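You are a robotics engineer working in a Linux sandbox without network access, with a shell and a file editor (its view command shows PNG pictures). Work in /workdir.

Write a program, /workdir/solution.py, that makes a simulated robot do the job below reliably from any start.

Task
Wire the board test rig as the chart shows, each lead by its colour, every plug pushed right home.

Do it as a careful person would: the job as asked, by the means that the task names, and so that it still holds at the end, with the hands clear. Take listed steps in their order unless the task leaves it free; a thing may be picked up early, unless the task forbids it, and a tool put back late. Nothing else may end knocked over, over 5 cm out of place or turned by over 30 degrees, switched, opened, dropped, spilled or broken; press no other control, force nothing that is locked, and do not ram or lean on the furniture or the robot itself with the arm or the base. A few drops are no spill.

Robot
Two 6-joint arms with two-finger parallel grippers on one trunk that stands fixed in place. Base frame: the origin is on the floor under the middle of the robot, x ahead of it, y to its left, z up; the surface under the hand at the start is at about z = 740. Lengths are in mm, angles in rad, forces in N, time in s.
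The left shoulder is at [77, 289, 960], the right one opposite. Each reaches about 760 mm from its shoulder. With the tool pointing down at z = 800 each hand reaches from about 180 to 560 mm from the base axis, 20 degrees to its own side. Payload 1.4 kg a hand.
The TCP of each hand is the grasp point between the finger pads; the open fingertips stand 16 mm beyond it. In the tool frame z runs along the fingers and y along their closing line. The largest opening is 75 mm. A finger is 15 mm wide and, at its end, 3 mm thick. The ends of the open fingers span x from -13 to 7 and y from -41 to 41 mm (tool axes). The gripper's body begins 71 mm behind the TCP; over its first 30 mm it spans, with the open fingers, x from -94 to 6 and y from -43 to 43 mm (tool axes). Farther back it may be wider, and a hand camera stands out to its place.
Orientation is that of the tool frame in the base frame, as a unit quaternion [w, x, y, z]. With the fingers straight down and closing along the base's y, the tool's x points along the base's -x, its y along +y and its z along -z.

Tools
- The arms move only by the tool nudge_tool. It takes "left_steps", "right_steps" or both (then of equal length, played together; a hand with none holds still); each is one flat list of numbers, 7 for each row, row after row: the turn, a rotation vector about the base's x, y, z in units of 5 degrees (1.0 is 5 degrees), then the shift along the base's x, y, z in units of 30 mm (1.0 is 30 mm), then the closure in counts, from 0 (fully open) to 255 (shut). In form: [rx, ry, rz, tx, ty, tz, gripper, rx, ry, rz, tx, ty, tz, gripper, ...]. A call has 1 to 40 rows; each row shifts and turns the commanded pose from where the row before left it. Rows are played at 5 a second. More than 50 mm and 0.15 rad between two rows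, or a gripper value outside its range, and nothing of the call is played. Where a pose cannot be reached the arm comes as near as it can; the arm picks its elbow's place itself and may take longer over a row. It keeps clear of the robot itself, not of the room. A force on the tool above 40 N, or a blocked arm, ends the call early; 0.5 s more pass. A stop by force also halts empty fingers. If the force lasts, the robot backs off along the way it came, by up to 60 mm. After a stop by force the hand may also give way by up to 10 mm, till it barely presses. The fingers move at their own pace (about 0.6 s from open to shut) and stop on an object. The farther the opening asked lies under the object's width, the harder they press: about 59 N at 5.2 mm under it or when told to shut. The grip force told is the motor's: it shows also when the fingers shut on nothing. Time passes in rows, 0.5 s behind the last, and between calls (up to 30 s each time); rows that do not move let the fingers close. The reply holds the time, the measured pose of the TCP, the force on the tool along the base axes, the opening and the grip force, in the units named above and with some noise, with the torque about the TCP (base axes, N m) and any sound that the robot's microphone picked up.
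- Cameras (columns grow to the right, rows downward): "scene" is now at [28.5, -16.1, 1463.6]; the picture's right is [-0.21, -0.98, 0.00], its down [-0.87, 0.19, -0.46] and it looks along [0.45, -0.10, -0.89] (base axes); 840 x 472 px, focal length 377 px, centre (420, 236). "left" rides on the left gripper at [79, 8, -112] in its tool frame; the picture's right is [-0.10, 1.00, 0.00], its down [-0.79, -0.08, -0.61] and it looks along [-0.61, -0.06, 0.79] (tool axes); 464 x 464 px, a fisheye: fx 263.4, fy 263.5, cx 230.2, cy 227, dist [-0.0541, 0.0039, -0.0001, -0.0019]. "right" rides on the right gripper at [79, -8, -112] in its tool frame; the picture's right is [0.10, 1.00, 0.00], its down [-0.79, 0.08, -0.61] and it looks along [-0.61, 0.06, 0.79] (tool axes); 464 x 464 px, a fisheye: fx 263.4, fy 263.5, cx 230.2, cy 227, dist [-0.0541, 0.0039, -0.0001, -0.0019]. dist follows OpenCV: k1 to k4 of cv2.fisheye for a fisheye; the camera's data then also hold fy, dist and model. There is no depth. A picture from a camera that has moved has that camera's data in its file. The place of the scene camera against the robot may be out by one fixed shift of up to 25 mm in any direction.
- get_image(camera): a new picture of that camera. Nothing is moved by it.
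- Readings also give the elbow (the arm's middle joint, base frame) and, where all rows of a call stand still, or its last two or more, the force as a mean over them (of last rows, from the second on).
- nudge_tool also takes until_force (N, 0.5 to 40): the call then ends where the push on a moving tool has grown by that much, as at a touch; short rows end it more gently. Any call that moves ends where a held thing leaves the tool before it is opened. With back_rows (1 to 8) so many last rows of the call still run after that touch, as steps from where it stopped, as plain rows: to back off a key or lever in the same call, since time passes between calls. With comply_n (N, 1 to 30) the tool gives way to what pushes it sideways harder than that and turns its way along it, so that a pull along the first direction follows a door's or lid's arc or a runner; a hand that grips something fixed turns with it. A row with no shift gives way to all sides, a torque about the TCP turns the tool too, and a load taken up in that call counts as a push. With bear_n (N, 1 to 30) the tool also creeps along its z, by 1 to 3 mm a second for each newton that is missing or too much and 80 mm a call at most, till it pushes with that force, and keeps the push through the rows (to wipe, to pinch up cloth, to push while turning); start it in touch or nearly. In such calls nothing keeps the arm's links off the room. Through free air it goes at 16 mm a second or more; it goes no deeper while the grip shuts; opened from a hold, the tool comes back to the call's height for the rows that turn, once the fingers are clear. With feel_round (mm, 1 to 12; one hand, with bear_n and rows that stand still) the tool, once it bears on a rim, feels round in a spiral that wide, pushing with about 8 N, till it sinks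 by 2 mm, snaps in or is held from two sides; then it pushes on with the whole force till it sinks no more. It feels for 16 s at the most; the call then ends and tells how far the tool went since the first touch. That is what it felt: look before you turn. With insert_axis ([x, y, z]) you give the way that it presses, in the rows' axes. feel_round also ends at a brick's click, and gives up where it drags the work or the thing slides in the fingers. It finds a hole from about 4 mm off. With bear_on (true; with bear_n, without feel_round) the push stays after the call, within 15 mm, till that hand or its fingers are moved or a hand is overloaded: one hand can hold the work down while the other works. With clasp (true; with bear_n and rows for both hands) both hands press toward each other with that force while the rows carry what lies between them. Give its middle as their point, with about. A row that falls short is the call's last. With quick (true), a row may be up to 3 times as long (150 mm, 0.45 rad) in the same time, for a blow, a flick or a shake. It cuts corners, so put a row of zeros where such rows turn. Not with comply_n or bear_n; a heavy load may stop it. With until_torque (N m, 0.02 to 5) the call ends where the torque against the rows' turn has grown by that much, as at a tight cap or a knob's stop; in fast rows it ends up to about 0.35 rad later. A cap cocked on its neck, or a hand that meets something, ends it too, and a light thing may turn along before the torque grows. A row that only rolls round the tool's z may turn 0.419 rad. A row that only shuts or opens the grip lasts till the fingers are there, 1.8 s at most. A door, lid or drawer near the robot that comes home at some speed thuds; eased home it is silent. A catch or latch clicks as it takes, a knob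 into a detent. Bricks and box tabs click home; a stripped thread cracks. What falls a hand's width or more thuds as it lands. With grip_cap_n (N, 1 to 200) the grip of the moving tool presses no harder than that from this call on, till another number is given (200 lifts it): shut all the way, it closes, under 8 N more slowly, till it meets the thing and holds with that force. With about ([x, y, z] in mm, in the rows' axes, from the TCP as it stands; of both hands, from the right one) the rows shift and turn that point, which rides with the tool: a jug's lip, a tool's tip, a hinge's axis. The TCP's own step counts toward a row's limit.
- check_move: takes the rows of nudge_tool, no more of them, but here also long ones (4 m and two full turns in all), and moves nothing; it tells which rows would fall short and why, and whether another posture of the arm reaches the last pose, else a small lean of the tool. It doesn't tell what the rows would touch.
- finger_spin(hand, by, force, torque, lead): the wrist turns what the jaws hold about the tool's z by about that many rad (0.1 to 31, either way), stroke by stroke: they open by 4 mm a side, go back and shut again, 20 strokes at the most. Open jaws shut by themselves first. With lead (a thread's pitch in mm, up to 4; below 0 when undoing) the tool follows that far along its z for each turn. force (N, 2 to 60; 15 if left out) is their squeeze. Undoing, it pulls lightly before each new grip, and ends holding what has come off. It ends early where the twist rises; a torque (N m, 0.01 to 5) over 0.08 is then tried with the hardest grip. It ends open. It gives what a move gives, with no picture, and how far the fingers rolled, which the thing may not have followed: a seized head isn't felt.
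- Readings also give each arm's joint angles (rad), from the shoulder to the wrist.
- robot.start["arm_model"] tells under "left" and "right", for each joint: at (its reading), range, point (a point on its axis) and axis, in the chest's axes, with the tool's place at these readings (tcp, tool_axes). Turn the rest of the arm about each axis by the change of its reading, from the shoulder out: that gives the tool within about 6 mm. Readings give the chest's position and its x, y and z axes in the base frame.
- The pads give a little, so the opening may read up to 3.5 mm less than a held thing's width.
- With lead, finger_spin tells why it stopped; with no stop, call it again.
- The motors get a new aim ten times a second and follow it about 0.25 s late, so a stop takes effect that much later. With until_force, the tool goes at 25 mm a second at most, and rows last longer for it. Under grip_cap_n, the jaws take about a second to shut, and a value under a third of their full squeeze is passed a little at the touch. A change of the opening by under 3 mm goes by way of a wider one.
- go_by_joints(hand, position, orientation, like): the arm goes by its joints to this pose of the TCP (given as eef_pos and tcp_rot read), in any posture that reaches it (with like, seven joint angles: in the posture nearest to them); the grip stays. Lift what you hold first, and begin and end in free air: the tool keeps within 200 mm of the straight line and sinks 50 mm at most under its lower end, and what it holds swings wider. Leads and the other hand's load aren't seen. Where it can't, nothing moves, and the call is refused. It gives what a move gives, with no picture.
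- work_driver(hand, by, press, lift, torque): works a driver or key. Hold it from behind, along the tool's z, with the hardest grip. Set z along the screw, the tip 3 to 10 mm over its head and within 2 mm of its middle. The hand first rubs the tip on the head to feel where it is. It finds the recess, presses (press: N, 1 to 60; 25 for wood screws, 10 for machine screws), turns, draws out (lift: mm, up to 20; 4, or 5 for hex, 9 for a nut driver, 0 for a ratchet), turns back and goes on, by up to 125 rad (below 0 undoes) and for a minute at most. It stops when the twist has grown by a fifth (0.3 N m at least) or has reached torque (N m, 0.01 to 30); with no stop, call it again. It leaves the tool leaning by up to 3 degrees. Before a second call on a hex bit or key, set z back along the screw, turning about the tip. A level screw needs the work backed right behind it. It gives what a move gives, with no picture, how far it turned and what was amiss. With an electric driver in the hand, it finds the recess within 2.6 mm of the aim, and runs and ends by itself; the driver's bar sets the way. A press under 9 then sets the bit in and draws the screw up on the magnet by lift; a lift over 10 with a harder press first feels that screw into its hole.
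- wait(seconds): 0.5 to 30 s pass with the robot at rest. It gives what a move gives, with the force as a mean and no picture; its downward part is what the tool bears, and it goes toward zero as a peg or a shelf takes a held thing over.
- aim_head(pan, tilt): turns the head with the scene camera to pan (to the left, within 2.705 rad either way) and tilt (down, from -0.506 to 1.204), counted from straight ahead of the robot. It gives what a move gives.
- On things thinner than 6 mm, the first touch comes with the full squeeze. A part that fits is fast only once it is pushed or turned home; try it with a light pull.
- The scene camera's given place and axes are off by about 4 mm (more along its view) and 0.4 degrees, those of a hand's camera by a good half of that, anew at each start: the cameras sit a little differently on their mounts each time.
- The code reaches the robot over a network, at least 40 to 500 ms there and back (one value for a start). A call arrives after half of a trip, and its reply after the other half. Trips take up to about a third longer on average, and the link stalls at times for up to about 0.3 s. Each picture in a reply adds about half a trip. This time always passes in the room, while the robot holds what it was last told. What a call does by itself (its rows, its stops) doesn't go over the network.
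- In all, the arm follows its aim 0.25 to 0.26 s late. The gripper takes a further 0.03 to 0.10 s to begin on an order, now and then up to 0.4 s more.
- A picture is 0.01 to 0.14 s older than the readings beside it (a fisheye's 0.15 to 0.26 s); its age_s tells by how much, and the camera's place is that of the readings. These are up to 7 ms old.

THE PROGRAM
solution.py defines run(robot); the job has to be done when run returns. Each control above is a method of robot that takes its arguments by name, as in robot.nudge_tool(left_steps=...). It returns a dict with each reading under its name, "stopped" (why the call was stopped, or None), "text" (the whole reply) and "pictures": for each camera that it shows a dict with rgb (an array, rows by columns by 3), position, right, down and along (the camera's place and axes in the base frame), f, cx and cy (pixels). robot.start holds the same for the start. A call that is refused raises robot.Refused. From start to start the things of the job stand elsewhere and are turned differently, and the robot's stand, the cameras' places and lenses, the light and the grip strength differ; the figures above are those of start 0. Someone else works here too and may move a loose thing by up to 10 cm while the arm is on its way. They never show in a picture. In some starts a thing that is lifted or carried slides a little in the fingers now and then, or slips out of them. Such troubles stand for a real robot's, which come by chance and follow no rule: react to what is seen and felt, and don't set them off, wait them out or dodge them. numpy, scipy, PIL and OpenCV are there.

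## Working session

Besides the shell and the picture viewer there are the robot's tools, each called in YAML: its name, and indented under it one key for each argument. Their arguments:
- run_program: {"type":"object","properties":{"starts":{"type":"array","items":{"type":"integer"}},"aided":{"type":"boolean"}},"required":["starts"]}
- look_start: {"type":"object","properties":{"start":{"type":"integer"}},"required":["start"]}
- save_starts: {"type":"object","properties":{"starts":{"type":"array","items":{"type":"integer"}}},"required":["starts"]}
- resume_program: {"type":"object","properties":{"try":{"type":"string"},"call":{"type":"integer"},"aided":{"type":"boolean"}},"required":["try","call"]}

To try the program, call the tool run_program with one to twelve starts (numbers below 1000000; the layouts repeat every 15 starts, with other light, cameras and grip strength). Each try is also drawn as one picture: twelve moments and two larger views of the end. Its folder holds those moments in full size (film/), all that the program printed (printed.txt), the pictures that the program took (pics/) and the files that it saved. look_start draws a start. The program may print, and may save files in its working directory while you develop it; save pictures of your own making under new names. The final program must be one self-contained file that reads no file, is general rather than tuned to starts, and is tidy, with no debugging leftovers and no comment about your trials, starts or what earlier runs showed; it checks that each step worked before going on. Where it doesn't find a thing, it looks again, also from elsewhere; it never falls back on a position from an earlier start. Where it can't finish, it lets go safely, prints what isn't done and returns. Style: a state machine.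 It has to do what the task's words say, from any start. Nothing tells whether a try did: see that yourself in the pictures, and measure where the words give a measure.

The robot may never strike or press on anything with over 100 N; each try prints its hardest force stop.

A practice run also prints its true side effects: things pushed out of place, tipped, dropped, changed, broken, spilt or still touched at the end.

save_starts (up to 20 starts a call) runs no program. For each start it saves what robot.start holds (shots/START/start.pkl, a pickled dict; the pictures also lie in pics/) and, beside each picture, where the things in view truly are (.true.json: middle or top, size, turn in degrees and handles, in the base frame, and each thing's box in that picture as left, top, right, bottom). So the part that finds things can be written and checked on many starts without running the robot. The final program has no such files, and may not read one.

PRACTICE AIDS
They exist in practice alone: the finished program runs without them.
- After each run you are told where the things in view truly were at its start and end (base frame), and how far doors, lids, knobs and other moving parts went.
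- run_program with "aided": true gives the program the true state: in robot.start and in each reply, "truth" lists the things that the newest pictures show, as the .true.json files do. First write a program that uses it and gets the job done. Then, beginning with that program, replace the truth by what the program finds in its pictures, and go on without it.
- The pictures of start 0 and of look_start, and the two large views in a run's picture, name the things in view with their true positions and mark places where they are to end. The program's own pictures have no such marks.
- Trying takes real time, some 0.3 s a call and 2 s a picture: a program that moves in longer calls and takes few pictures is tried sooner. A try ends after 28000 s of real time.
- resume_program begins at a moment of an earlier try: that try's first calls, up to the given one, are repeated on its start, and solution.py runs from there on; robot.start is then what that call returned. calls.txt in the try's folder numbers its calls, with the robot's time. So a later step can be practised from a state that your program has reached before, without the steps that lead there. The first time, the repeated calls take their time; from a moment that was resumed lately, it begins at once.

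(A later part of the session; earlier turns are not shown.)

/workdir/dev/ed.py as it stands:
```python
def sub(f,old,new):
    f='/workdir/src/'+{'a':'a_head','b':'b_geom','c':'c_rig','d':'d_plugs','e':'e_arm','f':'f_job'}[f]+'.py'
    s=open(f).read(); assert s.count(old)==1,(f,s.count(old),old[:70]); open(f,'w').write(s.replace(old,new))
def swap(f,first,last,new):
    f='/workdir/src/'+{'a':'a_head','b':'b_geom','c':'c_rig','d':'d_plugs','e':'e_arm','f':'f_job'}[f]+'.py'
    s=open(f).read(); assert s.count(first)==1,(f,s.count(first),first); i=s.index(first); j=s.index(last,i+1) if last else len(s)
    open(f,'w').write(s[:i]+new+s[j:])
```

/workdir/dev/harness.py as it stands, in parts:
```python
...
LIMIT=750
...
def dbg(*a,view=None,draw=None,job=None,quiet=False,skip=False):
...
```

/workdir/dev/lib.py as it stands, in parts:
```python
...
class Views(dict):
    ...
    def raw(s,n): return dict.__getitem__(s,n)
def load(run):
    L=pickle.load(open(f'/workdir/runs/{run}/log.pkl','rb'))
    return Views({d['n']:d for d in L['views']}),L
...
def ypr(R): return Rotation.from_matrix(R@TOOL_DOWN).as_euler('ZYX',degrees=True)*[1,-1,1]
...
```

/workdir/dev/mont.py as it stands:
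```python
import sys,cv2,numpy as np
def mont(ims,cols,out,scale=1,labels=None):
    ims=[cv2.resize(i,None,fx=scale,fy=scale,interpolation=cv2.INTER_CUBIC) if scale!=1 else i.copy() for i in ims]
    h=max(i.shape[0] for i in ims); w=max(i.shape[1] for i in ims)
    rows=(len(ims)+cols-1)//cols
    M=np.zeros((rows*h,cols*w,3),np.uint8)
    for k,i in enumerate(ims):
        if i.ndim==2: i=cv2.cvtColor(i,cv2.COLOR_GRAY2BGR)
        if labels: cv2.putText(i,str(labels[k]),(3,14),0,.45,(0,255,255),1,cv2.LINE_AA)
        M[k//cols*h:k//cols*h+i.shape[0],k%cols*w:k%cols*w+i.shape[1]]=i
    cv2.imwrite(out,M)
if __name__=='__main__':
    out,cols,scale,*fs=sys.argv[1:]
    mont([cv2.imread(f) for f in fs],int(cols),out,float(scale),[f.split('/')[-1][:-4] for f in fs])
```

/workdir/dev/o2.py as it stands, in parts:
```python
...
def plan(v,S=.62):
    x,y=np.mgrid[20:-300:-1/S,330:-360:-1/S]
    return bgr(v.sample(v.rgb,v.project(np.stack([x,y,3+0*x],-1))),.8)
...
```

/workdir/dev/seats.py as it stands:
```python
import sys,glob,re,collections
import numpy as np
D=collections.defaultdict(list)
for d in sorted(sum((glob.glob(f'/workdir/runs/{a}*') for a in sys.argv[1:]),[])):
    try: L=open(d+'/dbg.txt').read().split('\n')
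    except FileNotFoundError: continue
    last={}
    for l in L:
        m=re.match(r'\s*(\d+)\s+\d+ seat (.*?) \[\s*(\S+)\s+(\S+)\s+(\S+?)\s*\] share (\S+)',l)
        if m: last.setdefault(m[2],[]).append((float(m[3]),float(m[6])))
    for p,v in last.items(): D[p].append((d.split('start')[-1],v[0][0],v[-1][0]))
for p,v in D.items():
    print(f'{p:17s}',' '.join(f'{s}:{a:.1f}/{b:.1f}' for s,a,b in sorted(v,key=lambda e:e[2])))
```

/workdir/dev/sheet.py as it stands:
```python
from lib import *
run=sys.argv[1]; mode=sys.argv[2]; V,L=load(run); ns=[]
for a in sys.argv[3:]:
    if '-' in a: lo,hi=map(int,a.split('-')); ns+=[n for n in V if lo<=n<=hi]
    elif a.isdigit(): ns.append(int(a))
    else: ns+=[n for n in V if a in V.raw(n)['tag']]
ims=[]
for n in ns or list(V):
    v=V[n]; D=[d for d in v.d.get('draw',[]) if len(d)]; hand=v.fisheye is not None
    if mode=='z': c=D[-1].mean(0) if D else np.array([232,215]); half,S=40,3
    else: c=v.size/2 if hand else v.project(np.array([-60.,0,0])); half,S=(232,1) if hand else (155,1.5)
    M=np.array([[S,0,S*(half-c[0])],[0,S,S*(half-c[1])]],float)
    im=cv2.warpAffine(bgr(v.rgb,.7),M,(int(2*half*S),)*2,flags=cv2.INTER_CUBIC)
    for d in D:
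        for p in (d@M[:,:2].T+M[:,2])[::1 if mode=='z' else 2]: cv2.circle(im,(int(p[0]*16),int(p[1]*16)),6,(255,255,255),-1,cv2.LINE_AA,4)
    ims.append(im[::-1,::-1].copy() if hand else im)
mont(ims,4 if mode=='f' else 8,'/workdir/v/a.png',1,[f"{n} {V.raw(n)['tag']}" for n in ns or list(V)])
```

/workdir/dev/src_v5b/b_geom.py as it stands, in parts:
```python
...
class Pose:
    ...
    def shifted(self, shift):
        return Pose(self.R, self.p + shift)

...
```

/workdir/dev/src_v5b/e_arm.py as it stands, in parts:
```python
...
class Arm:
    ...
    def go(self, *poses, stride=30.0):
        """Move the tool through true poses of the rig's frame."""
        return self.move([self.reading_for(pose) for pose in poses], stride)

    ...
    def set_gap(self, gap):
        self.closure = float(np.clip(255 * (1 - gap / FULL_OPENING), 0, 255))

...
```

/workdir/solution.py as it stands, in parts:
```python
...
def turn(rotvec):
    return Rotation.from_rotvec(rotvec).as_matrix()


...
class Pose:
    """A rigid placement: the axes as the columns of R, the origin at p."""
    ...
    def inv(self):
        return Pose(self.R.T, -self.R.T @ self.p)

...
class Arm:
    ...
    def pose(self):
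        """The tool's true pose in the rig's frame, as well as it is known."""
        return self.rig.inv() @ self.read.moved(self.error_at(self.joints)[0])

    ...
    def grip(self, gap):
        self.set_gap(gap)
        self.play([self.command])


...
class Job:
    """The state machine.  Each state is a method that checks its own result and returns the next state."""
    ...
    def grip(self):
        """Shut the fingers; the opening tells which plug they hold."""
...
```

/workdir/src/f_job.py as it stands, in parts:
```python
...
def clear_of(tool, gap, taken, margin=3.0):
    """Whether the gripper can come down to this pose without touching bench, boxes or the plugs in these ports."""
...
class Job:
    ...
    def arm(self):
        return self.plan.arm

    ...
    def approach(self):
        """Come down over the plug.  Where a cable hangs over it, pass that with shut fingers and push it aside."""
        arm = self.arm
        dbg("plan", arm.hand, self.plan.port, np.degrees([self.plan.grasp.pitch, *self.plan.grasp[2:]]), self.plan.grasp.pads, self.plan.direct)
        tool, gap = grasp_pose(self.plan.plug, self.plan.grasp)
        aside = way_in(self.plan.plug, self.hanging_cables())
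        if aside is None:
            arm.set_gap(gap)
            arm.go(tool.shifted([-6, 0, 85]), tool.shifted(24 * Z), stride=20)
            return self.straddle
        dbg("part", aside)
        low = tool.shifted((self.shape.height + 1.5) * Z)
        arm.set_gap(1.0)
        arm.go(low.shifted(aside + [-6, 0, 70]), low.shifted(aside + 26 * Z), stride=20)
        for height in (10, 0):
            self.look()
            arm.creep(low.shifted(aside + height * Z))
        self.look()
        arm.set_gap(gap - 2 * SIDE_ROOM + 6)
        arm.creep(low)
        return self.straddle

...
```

run_program:
  starts: [168,177,173,170,187,183,192,165,166,167,169,171]

```text
start 168: the program ran to its end; ended at 381 s after 344 calls; force stops 1, the hardest at 40 N; side effects: none; picture: runs/033_start168/film.png
truly, at the start (base frame, mm): red lead middle [289.0, 172.0, 743.0]; red plug middle [382.0, 205.0, 746.0], turned -82.0 degrees; red plug middle [373.0, 148.0, 746.0], turned -88.0 degrees; black lead middle [317.0, 117.0, 744.0]; black plug middle [403.0, 84.0, 746.0], turned -127.0 degrees; black plug middle [374.0, 43.0, 746.0], turned -127.0 degrees; blue lead middle [285.0, -135.0, 742.0]; blue plug middle [359.0, -90.0, 744.0], turned -81.0 degrees; blue plug middle [382.0, -139.0, 744.0], turned -81.0 degrees; yellow lead middle [271.0, -183.0, 745.0]; yellow plug middle [363.0, -199.0, 746.0], turned -115.0 degrees; yellow plug middle [346.0, -241.0, 745.0], turned -113.0 degrees; orange back cover middle [366.0, -500.0, 768.0], turned -90.0 degrees; rugged phone middle [385.0, -500.0, 759.0], turned -90.0 degrees
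truly, at the end (base frame, mm): red lead middle [383.0, 175.0, 758.0]; red plug middle [451.0, 249.0, 770.0], turned -88.0 degrees; red plug middle [451.0, 174.0, 770.0], turned -88.0 degrees; black lead middle [378.0, 40.0, 762.0]; black plug middle [451.0, 125.0, 770.0], turned -90.0 degrees; black plug middle [451.0, -61.0, 770.0], turned -92.0 degrees; blue lead middle [365.0, -50.0, 757.0]; blue plug middle [450.0, 7.0, 770.0], turned -90.0 degrees; blue plug middle [449.0, -108.0, 770.0], turned -91.0 degrees; yellow lead middle [364.0, -242.0, 758.0]; yellow plug middle [453.0, -200.0, 770.0], turned -90.0 degrees; yellow plug middle [453.0, -285.0, 770.0], turned -90.0 degrees; orange back cover middle [366.0, -500.0, 768.0], turned -90.0 degrees; rugged phone middle [385.0, -500.0, 759.0], turned -90.0 degrees; burnt port board middle [315.0, -640.0, 756.0], turned -90.0 degrees; board rest middle [315.0, -640.0, 746.0], turned -90.0 degrees
All leads are plugged in and home.

start 177: the program ran to its end; ended at 527 s after 397 calls; force stops 0; side effects: none; picture: runs/033_start177/film.png
truly, at the start (base frame, mm): red lead middle [342.0, 159.0, 743.0]; red plug middle [435.0, 173.0, 746.0], turned -99.0 degrees; red plug middle [426.0, 118.0, 746.0], turned -99.0 degrees; black lead middle [275.0, 36.0, 743.0]; black plug middle [363.0, 69.0, 746.0], turned -87.0 degrees; black plug middle [365.0, 12.0, 746.0], turned -88.0 degrees; blue lead middle [380.0, 47.0, 742.0]; blue plug middle [472.0, 64.0, 744.0], turned -98.0 degrees; blue plug middle [463.0, 8.0, 744.0], turned -98.0 degrees; yellow lead middle [366.0, -133.0, 743.0]; yellow plug middle [459.0, -114.0, 745.0], turned -95.0 degrees; yellow plug middle [454.0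, -169.0, 745.0], turned -95.0 degrees; orange back cover middle [416.0, -500.0, 768.0], turned -90.0 degrees
truly, at the end (base frame, mm): red lead middle [413.0, 213.0, 757.0]; red plug middle [501.0, 250.0, 770.0], turned -90.0 degrees; red plug middle [501.0, 175.0, 770.0], turned -90.0 degrees; black lead middle [425.0, 32.0, 760.0]; black plug middle [500.0, 125.0, 770.0], turned -90.0 degrees; black plug middle [500.0, -62.0, 771.0], turned -93.0 degrees; blue lead middle [415.0, -50.0, 759.0]; blue plug middle [500.0, 6.0, 770.0], turned -89.0 degrees; blue plug middle [499.0, -108.0, 770.0], turned -91.0 degrees; yellow lead middle [414.0, -243.0, 758.0]; yellow plug middle [503.0, -200.0, 770.0], turned -89.0 degrees; yellow plug middle [503.0, -285.0, 770.0], turned -90.0 degrees; orange back cover middle [416.0, -500.0, 768.0], turned -90.0 degrees; rugged phone middle [435.0, -500.0, 759.0], turned -90.0 degrees; burnt port board middle [365.0, -640.0, 756.0], turned -90.0 degrees; board rest middle [365.0, -640.0, 746.0], turned -90.0 degrees
All leads are plugged in and home.

start 173: the program ran to its end; ended at 439 s after 355 calls; force stops 0; side effects: none; picture: runs/033_start173/film.png
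truly, at the start (base frame, mm): red lead middle [259.0, 142.0, 743.0]; red plug middle [335.0, 198.0, 746.0], turned -71.0 degrees; red plug middle [352.0, 145.0, 746.0], turned -71.0 degrees; black lead middle [223.0, 27.0, 743.0]; black plug middle [310.0, 56.0, 746.0], turned -90.0 degrees; black plug middle [315.0, -7.0, 746.0], turned -95.0 degrees; blue lead middle [335.0, -18.0, 742.0]; blue plug middle [422.0, 15.0, 744.0], turned -88.0 degrees; blue plug middle [425.0, -41.0, 744.0], turned -87.0 degrees; yellow lead middle [305.0, -229.0, 743.0]; yellow plug middle [392.0, -190.0, 745.0], turned -83.0 degrees; yellow plug middle [399.0, -246.0, 745.0], turned -83.0 degrees; orange back cover middle [366.0, -500.0, 768.0], turned -90.0 degrees; rugged phone middle [385.0, -500.0, 759.0], turned -90.0 degrees
truly, at the end (base frame, mm): red lead middle [363.0, 212.0, 759.0]; red plug middle [451.0, 250.0, 770.0], turned -90.0 degrees; red plug middle [451.0, 175.0, 771.0], turned -90.0 degrees; black lead middle [375.0, 30.0, 762.0]; black plug middle [451.0, 124.0, 771.0], turned -88.0 degrees; black plug middle [451.0, -62.0, 770.0], turned -90.0 degrees; blue lead middle [365.0, -50.0, 756.0]; blue plug middle [450.0, 6.0, 770.0], turned -89.0 degrees; blue plug middle [449.0, -107.0, 770.0], turned -92.0 degrees; yellow lead middle [364.0, -242.0, 758.0]; yellow plug middle [453.0, -200.0, 770.0], turned -90.0 degrees; yellow plug middle [453.0, -285.0, 770.0], turned -90.0 degrees; orange back cover middle [366.0, -500.0, 768.0], turned -90.0 degrees; rugged phone middle [385.0, -500.0, 759.0], turned -90.0 degrees; burnt port board middle [315.0, -640.0, 756.0], turned -90.0 degrees; board rest middle [315.0, -640.0, 746.0], turned -90.0 degrees
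All leads are plugged in and home.

start 170: the program ran to its end; ended at 437 s after 351 calls; force stops 0; side effects: none; picture: runs/033_start170/film.png
truly, at the start (base frame, mm): red lead middle [307.0, 138.0, 743.0]; red plug middle [399.0, 155.0, 746.0], turned -97.0 degrees; red plug middle [392.0, 100.0, 746.0], turned -97.0 degrees; black lead middle [310.0, 36.0, 743.0]; black plug middle [403.0, 41.0, 746.0], turned -104.0 degrees; black plug middle [389.0, -14.0, 746.0], turned -104.0 degrees; blue lead middle [315.0, -69.0, 742.0]; blue plug middle [405.0, -92.0, 744.0], turned -122.0 degrees; blue plug middle [375.0, -139.0, 744.0], turned -122.0 degrees; yellow lead middle [360.0, -222.0, 743.0]; yellow plug middle [450.0, -189.0, 745.0], turned -87.0 degrees; yellow plug middle [453.0, -245.0, 745.0], turned -87.0 degrees
truly, at the end (base frame, mm): red lead middle [413.0, 163.0, 759.0]; red plug middle [501.0, 200.0, 770.0], turned -90.0 degrees; red plug middle [501.0, 125.0, 771.0], turned -91.0 degrees; black lead middle [425.0, -19.0, 763.0]; black plug middle [500.0, 75.0, 771.0], turned -90.0 degrees; black plug middle [500.0, -112.0, 771.0], turned -91.0 degrees; blue lead middle [415.0, -99.0, 757.0]; blue plug middle [500.0, -43.0, 770.0], turned -89.0 degrees; blue plug middle [499.0, -158.0, 770.0], turned -92.0 degrees; yellow lead middle [414.0, -292.0, 756.0]; yellow plug middle [503.0, -250.0, 770.0], turned -90.0 degrees; yellow plug middle [503.0, -335.0, 770.0], turned -90.0 degrees; orange back cover middle [416.0, -550.0, 768.0], turned -90.0 degrees; rugged phone middle [435.0, -550.0, 759.0], turned -90.0 degrees; burnt port board middle [365.0, -690.0, 756.0], turned -90.0 degrees; board rest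 middle [365.0, -690.0, 746.0], turned -90.0 degrees
All leads are plugged in and home.

start 187: the program ran to its end; ended at 471 s after 478 calls; force stops 0; side effects: none; picture: runs/033_start187/film.png
truly, at the start (base frame, mm): red lead middle [275.0, 345.0, 743.0]; red plug middle [297.0, 436.0, 746.0], turned -31.0 degrees; red plug middle [345.0, 407.0, 746.0], turned -31.0 degrees; black lead middle [290.0, 204.0, 743.0]; black plug middle [328.0, 290.0, 746.0], turned -41.0 degrees; black plug middle [370.0, 253.0, 746.0], turned -41.0 degrees; blue lead middle [429.0, 136.0, 742.0]; blue plug middle [450.0, 227.0, 744.0], turned -30.0 degrees; blue plug middle [498.0, 198.0, 744.0], turned -30.0 degrees; yellow lead middle [599.0, 30.0, 743.0]; yellow plug middle [623.0, 122.0, 745.0], turned -32.0 degrees; yellow plug middle [670.0, 93.0, 745.0], turned -32.0 degrees
truly, at the end (base frame, mm): red lead middle [248.0, 406.0, 760.0]; red plug middle [284.0, 495.0, 770.0], turned -43.0 degrees; red plug middle [336.0, 442.0, 770.0], turned -46.0 degrees; black lead middle [384.0, 288.0, 763.0]; black plug middle [371.0, 407.0, 771.0], turned -45.0 degrees; black plug middle [503.0, 275.0, 771.0], turned -47.0 degrees; blue lead middle [436.0, 222.0, 758.0]; blue plug middle [455.0, 323.0, 770.0], turned -44.0 degrees; blue plug middle [536.0, 241.0, 770.0], turned -45.0 degrees; yellow lead middle [570.0, 86.0, 759.0]; yellow plug middle [603.0, 179.0, 770.0], turned -45.0 degrees; yellow plug middle [663.0, 119.0, 770.0], turned -45.0 degrees
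All leads are plugged in and home.

start 183: the program ran to its end; ended at 487 s after 349 calls; force stops 0; side effects: none; picture: runs/033_start183/film.png
truly, at the start (base frame, mm): red lead middle [289.0, 172.0, 743.0]; red plug middle [382.0, 205.0, 746.0], turned -82.0 degrees; red plug middle [373.0, 148.0, 746.0], turned -88.0 degrees; black lead middle [317.0, 117.0, 744.0]; black plug middle [403.0, 84.0, 746.0], turned -127.0 degrees; black plug middle [374.0, 43.0, 746.0], turned -127.0 degrees; blue lead middle [285.0, -135.0, 742.0]; blue plug middle [359.0, -90.0, 744.0], turned -81.0 degrees; blue plug middle [382.0, -139.0, 744.0], turned -81.0 degrees; yellow lead middle [271.0, -183.0, 745.0]; yellow plug middle [363.0, -199.0, 746.0], turned -115.0 degrees; yellow plug middle [346.0, -241.0, 745.0], turned -113.0 degrees; orange back cover middle [366.0, -500.0, 768.0], turned -90.0 degrees; rugged phone middle [385.0, -500.0, 759.0], turned -90.0 degrees
truly, at the end (base frame, mm): red lead middle [384.0, 174.0, 758.0]; red plug middle [451.0, 249.0, 770.0], turned -89.0 degrees; red plug middle [451.0, 175.0, 770.0], turned -89.0 degrees; black lead middle [378.0, 40.0, 761.0]; black plug middle [450.0, 125.0, 771.0], turned -90.0 degrees; black plug middle [451.0, -62.0, 770.0], turned -92.0 degrees; blue lead middle [365.0, -50.0, 756.0]; blue plug middle [450.0, 7.0, 770.0], turned -90.0 degrees; blue plug middle [449.0, -108.0, 770.0], turned -91.0 degrees; yellow lead middle [363.0, -243.0, 757.0]; yellow plug middle [453.0, -200.0, 770.0], turned -90.0 degrees; yellow plug middle [453.0, -285.0, 770.0], turned -90.0 degrees; orange back cover middle [366.0, -500.0, 768.0], turned -90.0 degrees; rugged phone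 middle [385.0, -500.0, 759.0], turned -90.0 degrees; burnt port board middle [315.0, -640.0, 756.0], turned -90.0 degrees; board rest middle [315.0, -640.0, 746.0], turned -90.0 degrees
All leads are plugged in and home.

start 192: the program ran to its end; ended at 521 s after 351 calls; force stops 0; side effects: none; picture: runs/033_start192/film.png
truly, at the start (base frame, mm): red lead middle [342.0, 159.0, 743.0]; red plug middle [435.0, 173.0, 746.0], turned -99.0 degrees; red plug middle [426.0, 118.0, 746.0], turned -99.0 degrees; black lead middle [275.0, 36.0, 743.0]; black plug middle [363.0, 69.0, 746.0], turned -87.0 degrees; black plug middle [365.0, 12.0, 746.0], turned -88.0 degrees; blue lead middle [380.0, 47.0, 742.0]; blue plug middle [472.0, 64.0, 744.0], turned -98.0 degrees; blue plug middle [463.0, 8.0, 744.0], turned -98.0 degrees; yellow lead middle [366.0, -133.0, 743.0]; yellow plug middle [459.0, -114.0, 745.0], turned -95.0 degrees; yellow plug middle [454.0, -169.0, 745.0], turned -95.0 degrees; orange back cover middle [416.0, -500.0, 768.0], turned -90.0 degrees
truly, at the end (base frame, mm): red lead middle [413.0, 213.0, 758.0]; red plug middle [501.0, 250.0, 770.0], turned -91.0 degrees; red plug middle [501.0, 175.0, 770.0], turned -91.0 degrees; black lead middle [425.0, 32.0, 761.0]; black plug middle [500.0, 125.0, 771.0], turned -90.0 degrees; black plug middle [501.0, -62.0, 770.0], turned -92.0 degrees; blue lead middle [415.0, -50.0, 759.0]; blue plug middle [500.0, 6.0, 770.0], turned -90.0 degrees; blue plug middle [499.0, -108.0, 770.0], turned -91.0 degrees; yellow lead middle [414.0, -243.0, 757.0]; yellow plug middle [503.0, -200.0, 770.0], turned -90.0 degrees; yellow plug middle [503.0, -285.0, 770.0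], turned -90.0 degrees; orange back cover middle [416.0, -500.0, 768.0], turned -90.0 degrees; rugged phone middle [435.0, -500.0, 759.0], turned -90.0 degrees; burnt port board middle [365.0, -640.0, 756.0], turned -90.0 degrees; board rest middle [365.0, -640.0, 746.0], turned -90.0 degrees
All leads are plugged in and home.

start 165: the program ran to its end; ended at 512 s after 372 calls; force stops 0; side effects: none; picture: runs/033_start165/film.png
truly, at the start (base frame, mm): red lead middle [344.0, 137.0, 743.0]; red plug middle [414.0, 200.0, 746.0], turned -66.0 degrees; red plug middle [437.0, 149.0, 746.0], turned -66.0 degrees; black lead middle [245.0, 6.0, 742.0]; black plug middle [338.0, 2.0, 746.0], turned -109.0 degrees; black plug middle [319.0, -51.0, 746.0], turned -110.0 degrees; blue lead middle [365.0, -48.0, 743.0]; blue plug middle [448.0, -12.0, 744.0], turned -77.0 degrees; blue plug middle [460.0, -67.0, 744.0], turned -77.0 degrees; yellow lead middle [384.0, -278.0, 743.0]; yellow plug middle [476.0, -255.0, 745.0], turned -93.0 degrees; yellow plug middle [473.0, -311.0, 745.0], turned -93.0 degrees; orange back cover middle [416.0, -500.0, 768.0], turned -90.0 degrees
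truly, at the end (base frame, mm): red lead middle [413.0, 213.0, 759.0]; red plug middle [501.0, 250.0, 770.0], turned -90.0 degrees; red plug middle [501.0, 175.0, 771.0], turned -91.0 degrees; black lead middle [425.0, 30.0, 763.0]; black plug middle [501.0, 124.0, 771.0], turned -88.0 degrees; black plug middle [500.0, -62.0, 771.0], turned -90.0 degrees; blue lead middle [416.0, -44.0, 758.0]; blue plug middle [500.0, 7.0, 770.0], turned -90.0 degrees; blue plug middle [499.0, -108.0, 770.0], turned -91.0 degrees; yellow lead middle [413.0, -242.0, 759.0]; yellow plug middle [503.0, -200.0, 770.0], turned -90.0 degrees; yellow plug middle [503.0, -285.0, 770.0], turned -90.0 degrees; orange back cover middle [416.0, -500.0, 768.0], turned -90.0 degrees; rugged phone middle [435.0, -500.0, 759.0], turned -90.0 degrees; burnt port board middle [365.0, -640.0, 756.0], turned -90.0 degrees; board rest middle [365.0, -640.0, 746.0], turned -90.0 degrees
All leads are plugged in and home.

start 166: the program ran to its end; ended at 450 s after 349 calls; force stops 0; side effects: none; picture: runs/033_start166/film.png
truly, at the start (base frame, mm): red lead middle [295.0, 143.0, 743.0]; red plug middle [389.0, 145.0, 746.0], turned -106.0 degrees; red plug middle [373.0, 91.0, 746.0], turned -106.0 degrees; black lead middle [324.0, -20.0, 743.0]; black plug middle [404.0, 28.0, 746.0], turned -76.0 degrees; black plug middle [418.0, -26.0, 746.0], turned -76.0 degrees; blue lead middle [325.0, -112.0, 742.0]; blue plug middle [417.0, -94.0, 744.0], turned -97.0 degrees; blue plug middle [409.0, -149.0, 744.0], turned -97.0 degrees; yellow lead middle [355.0, -274.0, 743.0]; yellow plug middle [447.0, -248.0, 745.0], turned -91.0 degrees; yellow plug middle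 [446.0, -304.0, 745.0], turned -91.0 degrees
truly, at the end (base frame, mm): red lead middle [413.0, 163.0, 758.0]; red plug middle [501.0, 200.0, 770.0], turned -90.0 degrees; red plug middle [501.0, 125.0, 770.0], turned -90.0 degrees; black lead middle [425.0, -19.0, 763.0]; black plug middle [501.0, 75.0, 771.0], turned -90.0 degrees; black plug middle [500.0, -112.0, 771.0], turned -90.0 degrees; blue lead middle [415.0, -100.0, 757.0]; blue plug middle [500.0, -44.0, 770.0], turned -89.0 degrees; blue plug middle [499.0, -158.0, 770.0], turned -91.0 degrees; yellow lead middle [414.0, -292.0, 758.0]; yellow plug middle [503.0, -250.0, 770.0], turned -90.0 degrees; yellow plug middle [503.0, -335.0, 770.0], turned -90.0 degrees; orange back cover middle [416.0, -550.0, 768.0], turned -90.0 degrees; rugged phone middle [435.0, -550.0, 759.0], turned -90.0 degrees; burnt port board middle [365.0, -690.0, 756.0], turned -90.0 degrees; board rest middle [365.0, -690.0, 746.0], turned -90.0 degrees
All leads are plugged in and home.

start 167: the program ran to its end; ended at 435 s after 364 calls; force stops 0; side effects: none; picture: runs/033_start167/film.png
truly, at the start (base frame, mm): red lead middle [314.0, 102.0, 743.0]; red plug middle [405.0, 121.0, 746.0], turned -96.0 degrees; red plug middle [400.0, 66.0, 746.0], turned -96.0 degrees; black lead middle [314.0, -30.0, 743.0]; black plug middle [392.0, 21.0, 746.0], turned -73.0 degrees; black plug middle [408.0, -32.0, 746.0], turned -73.0 degrees; blue lead middle [379.0, -148.0, 742.0]; blue plug middle [468.0, -120.0, 744.0], turned -90.0 degrees; blue plug middle [466.0, -176.0, 744.0], turned -90.0 degrees; yellow lead middle [317.0, -294.0, 743.0]; yellow plug middle [394.0, -237.0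, 745.0], turned -71.0 degrees; yellow plug middle [412.0, -290.0, 745.0], turned -71.0 degrees
truly, at the end (base frame, mm): red lead middle [413.0, 163.0, 759.0]; red plug middle [501.0, 200.0, 770.0], turned -90.0 degrees; red plug middle [501.0, 125.0, 771.0], turned -91.0 degrees; black lead middle [425.0, -20.0, 763.0]; black plug middle [501.0, 74.0, 771.0], turned -88.0 degrees; black plug middle [501.0, -112.0, 770.0], turned -91.0 degrees; blue lead middle [415.0, -100.0, 757.0]; blue plug middle [500.0, -43.0, 770.0], turned -90.0 degrees; blue plug middle [499.0, -158.0, 770.0], turned -90.0 degrees; yellow lead middle [413.0, -292.0, 758.0]; yellow plug middle [503.0, -250.0, 770.0], turned -90.0 degrees; yellow plug middle [503.0, -335.0, 770.0], turned -90.0 degrees; orange back cover middle [416.0, -550.0, 768.0], turned -90.0 degrees; rugged phone middle [435.0, -550.0, 759.0], turned -90.0 degrees; burnt port board middle [365.0, -690.0, 756.0], turned -90.0 degrees; board rest middle [365.0, -690.0, 746.0], turned -90.0 degrees
All leads are plugged in and home.

start 169: the program ran to its end; ended at 435 s after 367 calls; force stops 0; side effects: none; picture: runs/033_start169/film.png
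truly, at the start (base frame, mm): red lead middle [238.0, 123.0, 743.0]; red plug middle [332.0, 126.0, 746.0], turned -106.0 degrees; red plug middle [317.0, 72.0, 746.0], turned -106.0 degrees; black lead middle [313.0, 18.0, 743.0]; black plug middle [401.0, 48.0, 746.0], turned -88.0 degrees; black plug middle [403.0, -8.0, 746.0], turned -88.0 degrees; blue lead middle [250.0, -99.0, 742.0]; blue plug middle [342.0, -81.0, 744.0], turned -97.0 degrees; blue plug middle [334.0, -136.0, 744.0], turned -97.0 degrees; yellow lead middle [305.0, -170.0, 743.0]; yellow plug middle [400.0, -166.0, 745.0], turned -105.0 degrees; yellow plug middle [386.0, -220.0, 745.0], turned -105.0 degrees; orange back cover middle [366.0, -550.0, 768.0], turned -90.0 degrees
truly, at the end (base frame, mm): red lead middle [363.0, 163.0, 757.0]; red plug middle [451.0, 200.0, 770.0], turned -90.0 degrees; red plug middle [451.0, 125.0, 770.0], turned -91.0 degrees; black lead middle [375.0, -19.0, 763.0]; black plug middle [451.0, 75.0, 771.0], turned -90.0 degrees; black plug middle [451.0, -112.0, 770.0], turned -91.0 degrees; blue lead middle [365.0, -100.0, 757.0]; blue plug middle [450.0, -44.0, 770.0], turned -88.0 degrees; blue plug middle [449.0, -158.0, 770.0], turned -92.0 degrees; yellow lead middle [363.0, -293.0, 758.0]; yellow plug middle [453.0, -250.0, 770.0], turned -90.0 degrees; yellow plug middle [453.0, -335.0, 770.0], turned -90.0 degrees; orange back cover middle [366.0, -550.0, 768.0], turned -90.0 degrees; rugged phone middle [385.0, -550.0, 759.0], turned -90.0 degrees; burnt port board middle [315.0, -690.0, 756.0], turned -90.0 degrees; board rest middle [315.0, -690.0, 746.0], turned -90.0 degrees
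All leads are plugged in and home.

start 171: the program ran to its end; ended at 455 s after 387 calls; force stops 0; side effects: none; picture: runs/033_start171/film.png
truly, at the start (base frame, mm): red lead middle [284.0, 252.0, 743.0]; red plug middle [375.0, 228.0, 746.0], turned -122.0 degrees; red plug middle [345.0, 181.0, 746.0], turned -122.0 degrees; black lead middle [313.0, 108.0, 743.0]; black plug middle [405.0, 127.0, 746.0], turned -96.0 degrees; black plug middle [399.0, 71.0, 746.0], turned -96.0 degrees; blue lead middle [373.0, 35.0, 742.0]; blue plug middle [463.0, 59.0, 744.0], turned -92.0 degrees; blue plug middle [460.0, 3.0, 744.0], turned -92.0 degrees; yellow lead middle [340.0, -71.0, 743.0]; yellow plug middle [436.0, -67.0, 745.0], turned -105.0 degrees; yellow plug middle [421.0, -121.0, 745.0], turned -105.0 degrees
truly, at the end (base frame, mm): red lead middle [413.0, 263.0, 758.0]; red plug middle [501.0, 300.0, 770.0], turned -90.0 degrees; red plug middle [501.0, 225.0, 770.0], turned -90.0 degrees; black lead middle [425.0, 81.0, 763.0]; black plug middle [501.0, 175.0, 771.0], turned -90.0 degrees; black plug middle [501.0, -12.0, 770.0], turned -91.0 degrees; blue lead middle [415.0, 0.0, 758.0]; blue plug middle [500.0, 57.0, 770.0], turned -89.0 degrees; blue plug middle [499.0, -58.0, 770.0], turned -91.0 degrees; yellow lead middle [414.0, -193.0, 758.0]; yellow plug middle [503.0, -150.0, 770.0], turned -90.0 degrees; yellow plug middle [503.0, -235.0, 770.0], turned -90.0 degrees; orange back cover middle [416.0, -450.0, 768.0], turned -90.0 degrees; burnt port board middle [365.0, -590.0, 756.0], turned -90.0 degrees; rugged phone middle [435.0, -450.0, 759.0], turned -90.0 degrees; board rest middle [365.0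, -590.0, 746.0], turned -90.0 degrees
All leads are plugged in and home.
```

```bash
cd /workdir/dev; cp -r ../src src_v6; python3 sum.py 033; python3 seats.py 033; grep -h "FORCE\|force on" ../runs/033*/dbg.txt | cut -c1-120
```

```text
033:165 | 16 L:4V * | 55 L:IN d * | 96 R:AUDIO d * | 139 R:IN * | 180 L:PHONE d * | 225 R:DATA * | 266 R:POWER n * x2 | 310 R:OUT * || 372 calls 512s 
033:166 | 15 L:4V * | 54 L:IN * | 93 R:AUDIO * | 128 R:IN * | 167 R:PHONE * | 206 R:DATA * | 247 R:POWER PART slid@268 * | 288 L:OUT * || 349 calls 450s 
033:167 | 15 L:4V * | 54 L:IN * | 95 R:AUDIO * | 136 R:IN p m * | 183 R:PHONE * | 226 R:DATA * | 261 R:POWER PART slid@282 * | 302 R:OUT * || 364 calls 435s 
033:168 | 16 L:4V * | 51 L:IN * | 94 R:IN p * | 135 R:AUDIO * | 172 R:PHONE * | 211 R:DATA * | 246 L:POWER slid@261 * | 283 L:OUT[39,24,0] FORCE@284 slid@291 slid@298 * || 344 calls 381s 
033:169 | 15 L:4V x * | 52 L:IN[39,12,0] * | 97 R:IN p * | 138 R:AUDIO * | 173 R:PHONE * | 208 R:DATA m m * | 269 R:POWER slid@277 slid@284 * | 304 L:OUT * || 367 calls 435s 
033:170 | 15 L:4V * | 54 L:IN * | 97 R:IN p * | 140 R:AUDIO * | 175 R:PHONE * | 210 R:DATA * | 249 R:POWER slid@260 * | 290 L:OUT * || 351 calls 437s 
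033:171 | 16 L:4V * | 59 L:IN[39,12,0] * | 100 R:IN p * | 145 R:AUDIO * | 188 L:PHONE m * | 241 R:DATA * | 282 L:POWER PART * | 323 L:OUT * || 387 calls 455s 
033:173 | 16 L:4V x * | 53 L:IN * | 92 R:AUDIO * | 129 R:IN * | 172 L:PHONE * | 209 R:DATA * | 252 R:POWER n x * | 290 R:OUT[39,-12,0] * || 355 calls 439s 
033:177 | 16 L:4V * | 51 L:IN * | 94 R:IN d p m * | 149 R:AUDIO d * | 190 R:DATA d m * | 245 L:PHONE * | 284 L:OUT n slid@302 slid@312 p slid@314 p * | 330 L:POWER[39,12,0] n * || 397 calls 527s 
033:183 | 16 L:4V * | 53 L:IN * | 96 R:IN p * | 135 R:AUDIO * | 170 R:PHONE * | 211 R:DATA * | 246 L:POWER * | 285 L:OUT[39,0,12] * || 349 calls 486s 
033:187 x98 | 114 L:4V x22 att[4,0,36] * | 179 L:IN * | 216 L:AUDIO[39,0,-12] * | 252 L:IN[44,-12,0] U U x att[0,0,-27] * | 294 L:PHONE * | 337 L:DATA * | 378 L:POWER PART slid@395 * | 423 L:OUT[34,-12,0] * || 478 calls 470s 
033:192 | 16 L:4V * | 51 L:IN * | 90 R:IN p * | 131 R:AUDIO * | 166 R:DATA * | 201 L:PHONE * | 238 L:OUT n slid@249 slid@256 slid@264 p * x4 | 285 L:POWER[39,12,0] n slid@303 * || 351 calls 521s 
supply 4 V        171:0.8/0.6 177:1.0/0.7 169:1.4/0.7 183:1.2/0.8 187:1.0/0.8 165:1.1/0.8 166:1.1/0.9 173:1.3/1.0 168:1.1/1.0 170:1.5/1.1 167:1.4/1.2 192:1.4/1.2
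meter IN          171:0.5/0.4 192:0.7/0.7 177:0.7/0.7 183:0.8/0.7 187:0.7/0.7 166:0.6/0.9 173:0.8/0.9 168:0.8/0.9 167:1.0/0.9 169:0.9/0.9 170:1.0/1.2 165:0.9/1.3
tester AUDIO      171:0.3/0.3 183:0.5/0.5 165:1.0/0.6 187:0.7/0.6 169:1.0/0.7 170:0.5/0.7 177:0.8/0.7 173:0.7/0.7 168:0.9/0.9 192:1.1/0.9 166:1.1/1.1 167:1.2/1.2
speaker IN        183:-0.3/0.1 170:0.1/0.2 171:0.3/0.3 168:0.9/0.5 192:0.2/0.5 177:0.4/0.7 187:0.7/0.7 169:1.1/0.8 165:0.8/0.8 166:1.0/0.9 173:0.7/1.0 167:1.1/1.3
programmer PHONE  173:0.1/-1.1 169:-0.4/-0.8 170:0.0/-0.7 166:-0.2/-0.5 167:-0.3/-0.5 183:-0.7/-0.5 165:0.1/-0.5 177:-0.3/-0.4 171:-0.2/-0.4 192:-0.1/-0.3 168:-0.4/-0.3 187:0.1/-0.2
tester DATA       183:-0.5/-0.9 165:-0.5/-0.8 173:-0.2/-0.7 177:-0.6/-0.7 169:-0.5/-0.7 170:-0.2/-0.6 192:-0.7/-0.6 168:-0.5/-0.5 171:-0.4/-0.5 166:-0.3/-0.4 167:-0.2/-0.2 187:0.1/-0.2
tester POWER      183:1.6/-0.1 187:1.2/1.2 171:1.4/1.4 170:1.4/1.6 192:1.5/1.7 166:1.7/1.8 177:1.5/1.8 165:2.4/2.1 167:1.9/2.2 173:0.2/2.2 169:1.4/2.3 168:1.4/2.4
meter OUT         177:0.4/0.5 192:0.8/0.7 168:0.8/0.8 173:1.6/0.9 187:1.0/0.9 165:1.7/1.0 171:1.4/1.1 169:1.3/1.3 167:1.4/1.4 183:1.1/1.4 166:1.1/1.5 170:1.1/1.6
 284   321 STOPPED left stopped in row 8 (left hand): the force on the tool passed its limit at 40 N (the readings are f
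```

```bash
cd /workdir/dev; awk '$1>=276 && $1<=300' ../runs/033_start168/dbg.txt | cut -c1-250; python3 - <<'E'
from lib import *
V,L=load('033_start168')
for n,name,kw,r in L['calls']:
    if n in(281,284): print(n,name,np.array(kw.get('left_steps',[0]*7)).reshape(-1,7).round(2).tolist(),{k:v for k,v in r.items() if 'right' not in k and 'chest' not in k})
for n in V:
    if 280<n<292: print(n,V[n].tool.p,ypr(V[n].tool.R),V.raw(n)['gap'],V.raw(n)['read'][1])
E
python3 sheet.py 033_start168 f 276-291
```

```text
 276   315 plugs black [barrel [-2. 92.] -29 0.69]
 276   315 room black [inf]
 278   315 state calibrate
 278   315 state sight
 281   318 plugs black [barrel [-2. 92.] -29 0.71]
 283   318 track [-2.18 91.31  5.96] [-30.22   0.52   0.02] share 0.89
 283   318 state approach
 283   318 plan left meter OUT [39. 24.  0.] 17 True
 284   321 STOPPED left stopped in row 8 (left hand): the force on the tool passed its limit at 40 N (the readings are from after the 
 284   321 state straddle
 285   321 track [-2.31 91.36  6.04] [-31.8   -0.28   0.03] share 0.62
 285   321 beside inf 35.37
 289   327 track [-2.2  90.69  5.54] [-32.66  -0.19  -0.03] share 0.47
 289   327 down -0.85 1.30 1.60 False
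 289   327 state grip
 290   328 gap 10.50
 291   328 hold [ 0.    0.48 -0.04  1.    0.14  0.24] 0.53 wide [ 7.82 -0.12 -2.63] 0.81
 294   330 hold [-0.    0.34  0.04  0.03 -0.06  0.01] 0.79 wide [ 1.55 -0.02 -0.25] 0.89
 294   330 state carry
 296   330 attitude [ 0. -0.  0.]
 297   332 state aim
 298   332 hold [ 0.01  0.17 -0.09  0.03  0.04  0.06] 0.67 wide [11.31 -0.99 -4.82] 0.86
281 get_image [[0, 0, 0, 0, 0, 0, 0]] {'stopped': None, 'taken': ''}
284 nudge_tool [[-0.26, -0.87, 1.14, 0.19, -0.16, -0.16, 134.75], [-0.26, -0.87, 1.14, 0.19, -0.16, -0.16, 134.75], [-0.26, -0.87, 1.14, 0.19, -0.16, -0.16, 134.75], [-0.26, -0.87, 1.14, 0.19, -0.16, -0.16, 134.75], [-0.0, -0.0, 0.01, 0.06, 0.0, -0.51, 134.75], [-0.0, -0.0, 0.01, 0.06, 0.0, -0.51, 134.75], [-0.0, -0.0, 0.01, 0.06, 0.0, -0.51, 134.75], [-0.0, -0.0, 0.01, 0.06, 0.0, -0.51, 134.75]] {'stopped': 'stopped in row 8 (left hand): the force on the tool passed its limit at 40 N (the readings are from after the stop); the commanded pose is now the measured one', 'time_s': 321.0, 'left_eef_pos': [450.5, 110.1, 792.2], 'left_tcp_rot': [0.343, 0.091, 0.935, 0.009], 'left_wrist_force': [-0.5, 0.6, -0.7], 'left_wrist_torque': [0.01, 0.02, 0.0], 'left_finger_gap': 35.9, 'left_grip_force': 0.1, 'left_joint angles': [0.541, 0.518, 0.0, 2.1, -0.12, 1.868, 0.248], 'left_elbow': [189.0, 221.9, 1188.9], "left joints allow a turn about the tool's z of": [2.269, -1.745], 'head pan, tilt': [0.047, 1.079], 'stops so far': '9, the hardest at 40 N', 'stopped in row 8 (left hand)': 'the force on the tool passed its limit at 40 N (the readings are from after the stop); the commanded pose is now the measured one'}
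281 [-49.38 124.99 122.  ] [-27.76  23.5    0.27] 74.9 [420.5 131.3 858.8]
285 [-19.43 101.92  56.39] [-5.54 41.23 -0.05] 35.9 [450.5 110.1 792.2]
287 [-23.07 100.91  35.07] [-7.67 39.08 -0.07] 35.9 [446.6 109.  770.8]
289 [-24.4  102.6   18.56] [-7.74 38.69  0.14] 35.9 [445.5 110.8 754.2]
291 [-26.83  93.94  20.18] [-8.35 38.77 -1.24] 10.5 [443.3 102.8 755.5]
```

View /workdir/v/a.png

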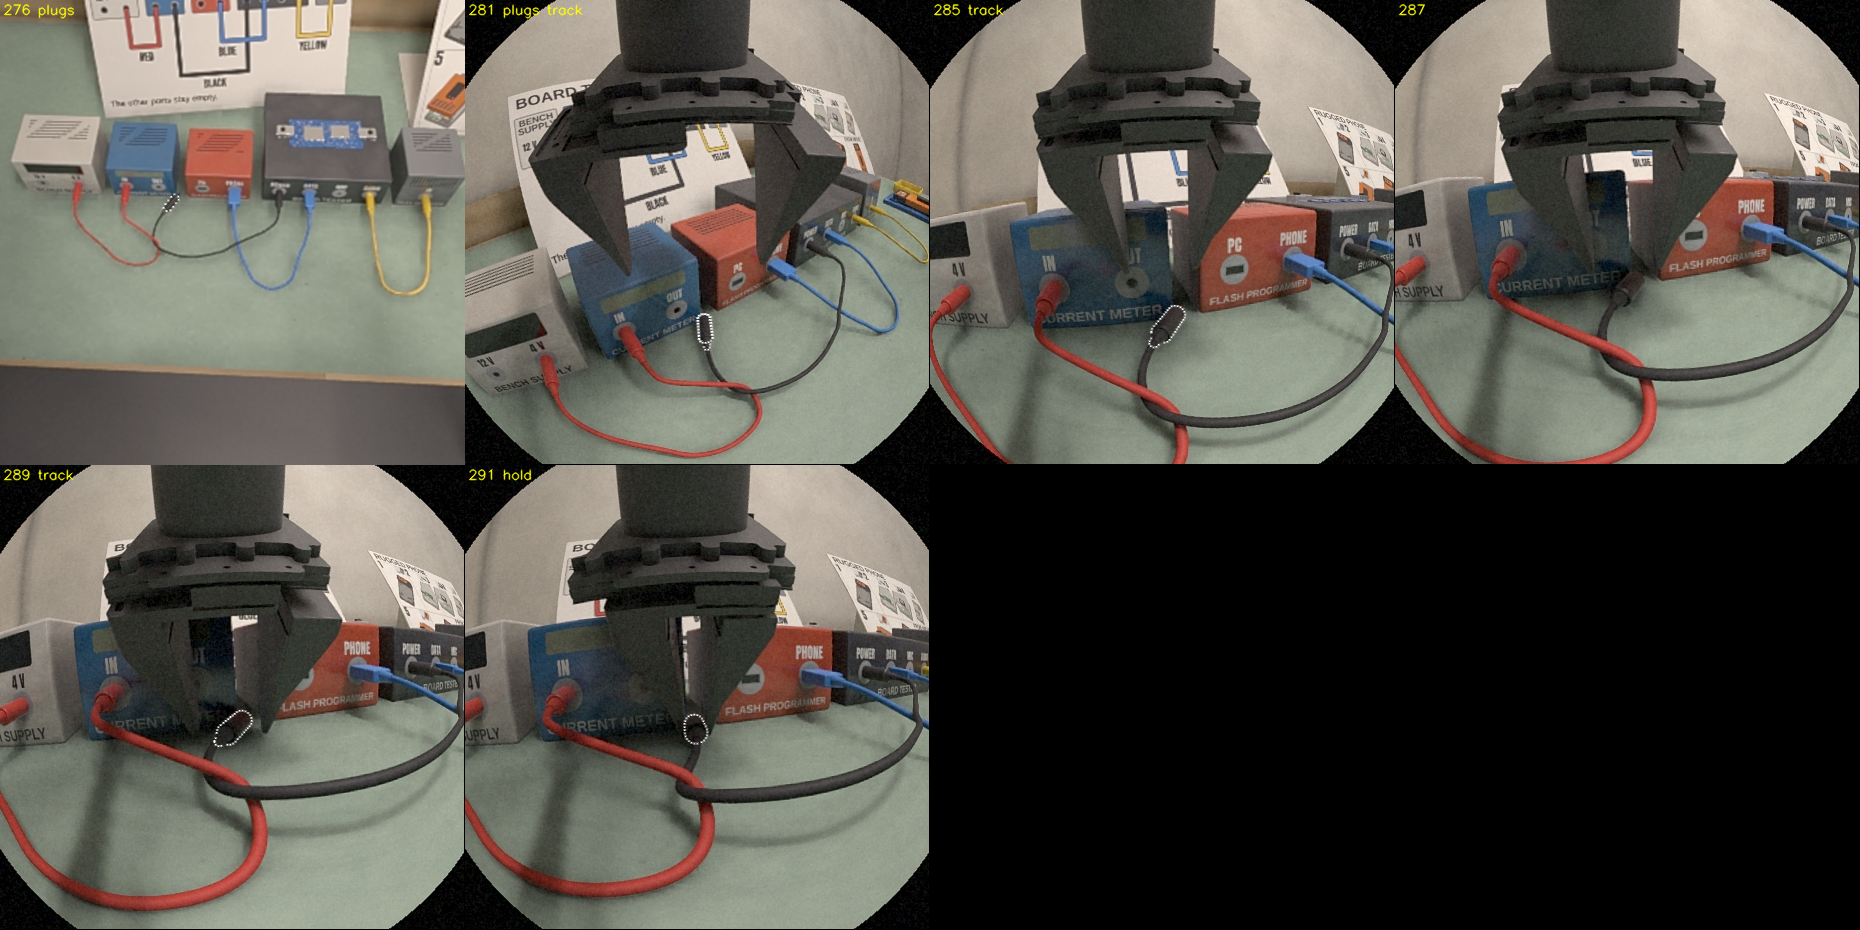

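```bash
cd /workdir/dev; python3 - <<'E'
from ed import *
sub('f','''            arm.set_gap(gap)
            arm.go(tool.shifted([-6, 0, 85]), tool.shifted(24 * Z), stride=20)
''','''            back = 0 if clear_of(tool, gap, (), 12) else 9
            arm.set_gap(gap)
            arm.go(tool.shifted([-6 - back, 0, 85]), tool.shifted([-back, 0, 24]), stride=20)
''')
E
cat > t11.py <<'E'
import glob,re,numpy as np
tot=0
for d in sorted(glob.glob('../runs/02[5-9]*')+glob.glob('../runs/03[013]*')):
    try: L=open(d+'/dbg.txt').read().split('\n')
    except: continue
    tot+=1; last={}; out=[]; state=None
    for l in L:
        w=l.split()
        if len(w)<4: continue
        if w[2]=='state':
            state=w[3]
            if state in('lost',): out.append('lost@'+w[0])
        if w[2]=='plugs':
            ps=[np.array([float(x),float(y)]) for k,x,y,yaw,sc in re.findall(r'\[([a-z-]+) \[\s*(\S+)\s+(\S+?)\s*\] (\S+) (\S+)\]',l)]
            if state=='sight' and ps and last.get(w[3]):
                e=max(min(np.linalg.norm(p-q) for q in last[w[3]]) for p in ps) if len(ps)<=len(last[w[3]]) else 0
                if e>12: out.append(f'moved {w[3]} {e:.0f}@{w[0]}')
            last[w[3]]=ps
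        if w[2]=='TEXT' and 'thud' in l: out.append('thud@'+w[0])
    if out: print(d.split('/')[-1],*out[:8])
print(tot)
E
python3 t11.py
```

```text
025_start11 moved black 15@246
030_start123 moved blue 14@216
030_start124 moved black 15@235 moved black 13@273
030_start127 moved yellow 13@204
030_start147 moved black 15@258
031_start153 moved black 36@284 moved black 52@336
031_start157 moved yellow 39@215
033_start187 moved yellow 13@250
51
```

```bash
cd /workdir/dev; cat > x_fault.py <<'E'

# fault injection: a hold that is wrong as after a slide, and plugs let go in mid-carry
_carry=Job.carry; _count=Counter()
def carry(self):
    rng=np.random.default_rng(int(abs(self.arms[0].read.p.sum())*100)+_REC.n)
    port=self.plan.port; _count[port]+=1
    nxt=_carry(self)
    if _count[port]==1 and nxt==self.aim:
        if rng.random()<0.3:
            dbg('TEXT','INJECT drop'); a=self.arm
            a.go(a.pose.shifted([-20,0,12]),stride=10); a.grip(30); a.grip(0)
        else:
            s=rng.uniform(-1,1,3)*[4,3,np.radians(8)]
            dbg('TEXT','INJECT slide',s*[1,1,57])
            pivot=Pose(np.eye(3),-17*X)
            self.hold=self.hold@pivot@Pose(turn(s[2]*Y),[s[0],0,s[1]])@pivot.inv()
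    return nxt
carry.__name__='carry'; Job.carry=carry; LIMIT=1000
E
cd /workdir; cat src/*.py dev/harness.py dev/x_fault.py > solution.py; python3 -m py_compile solution.py
```

```text
(no output)
```

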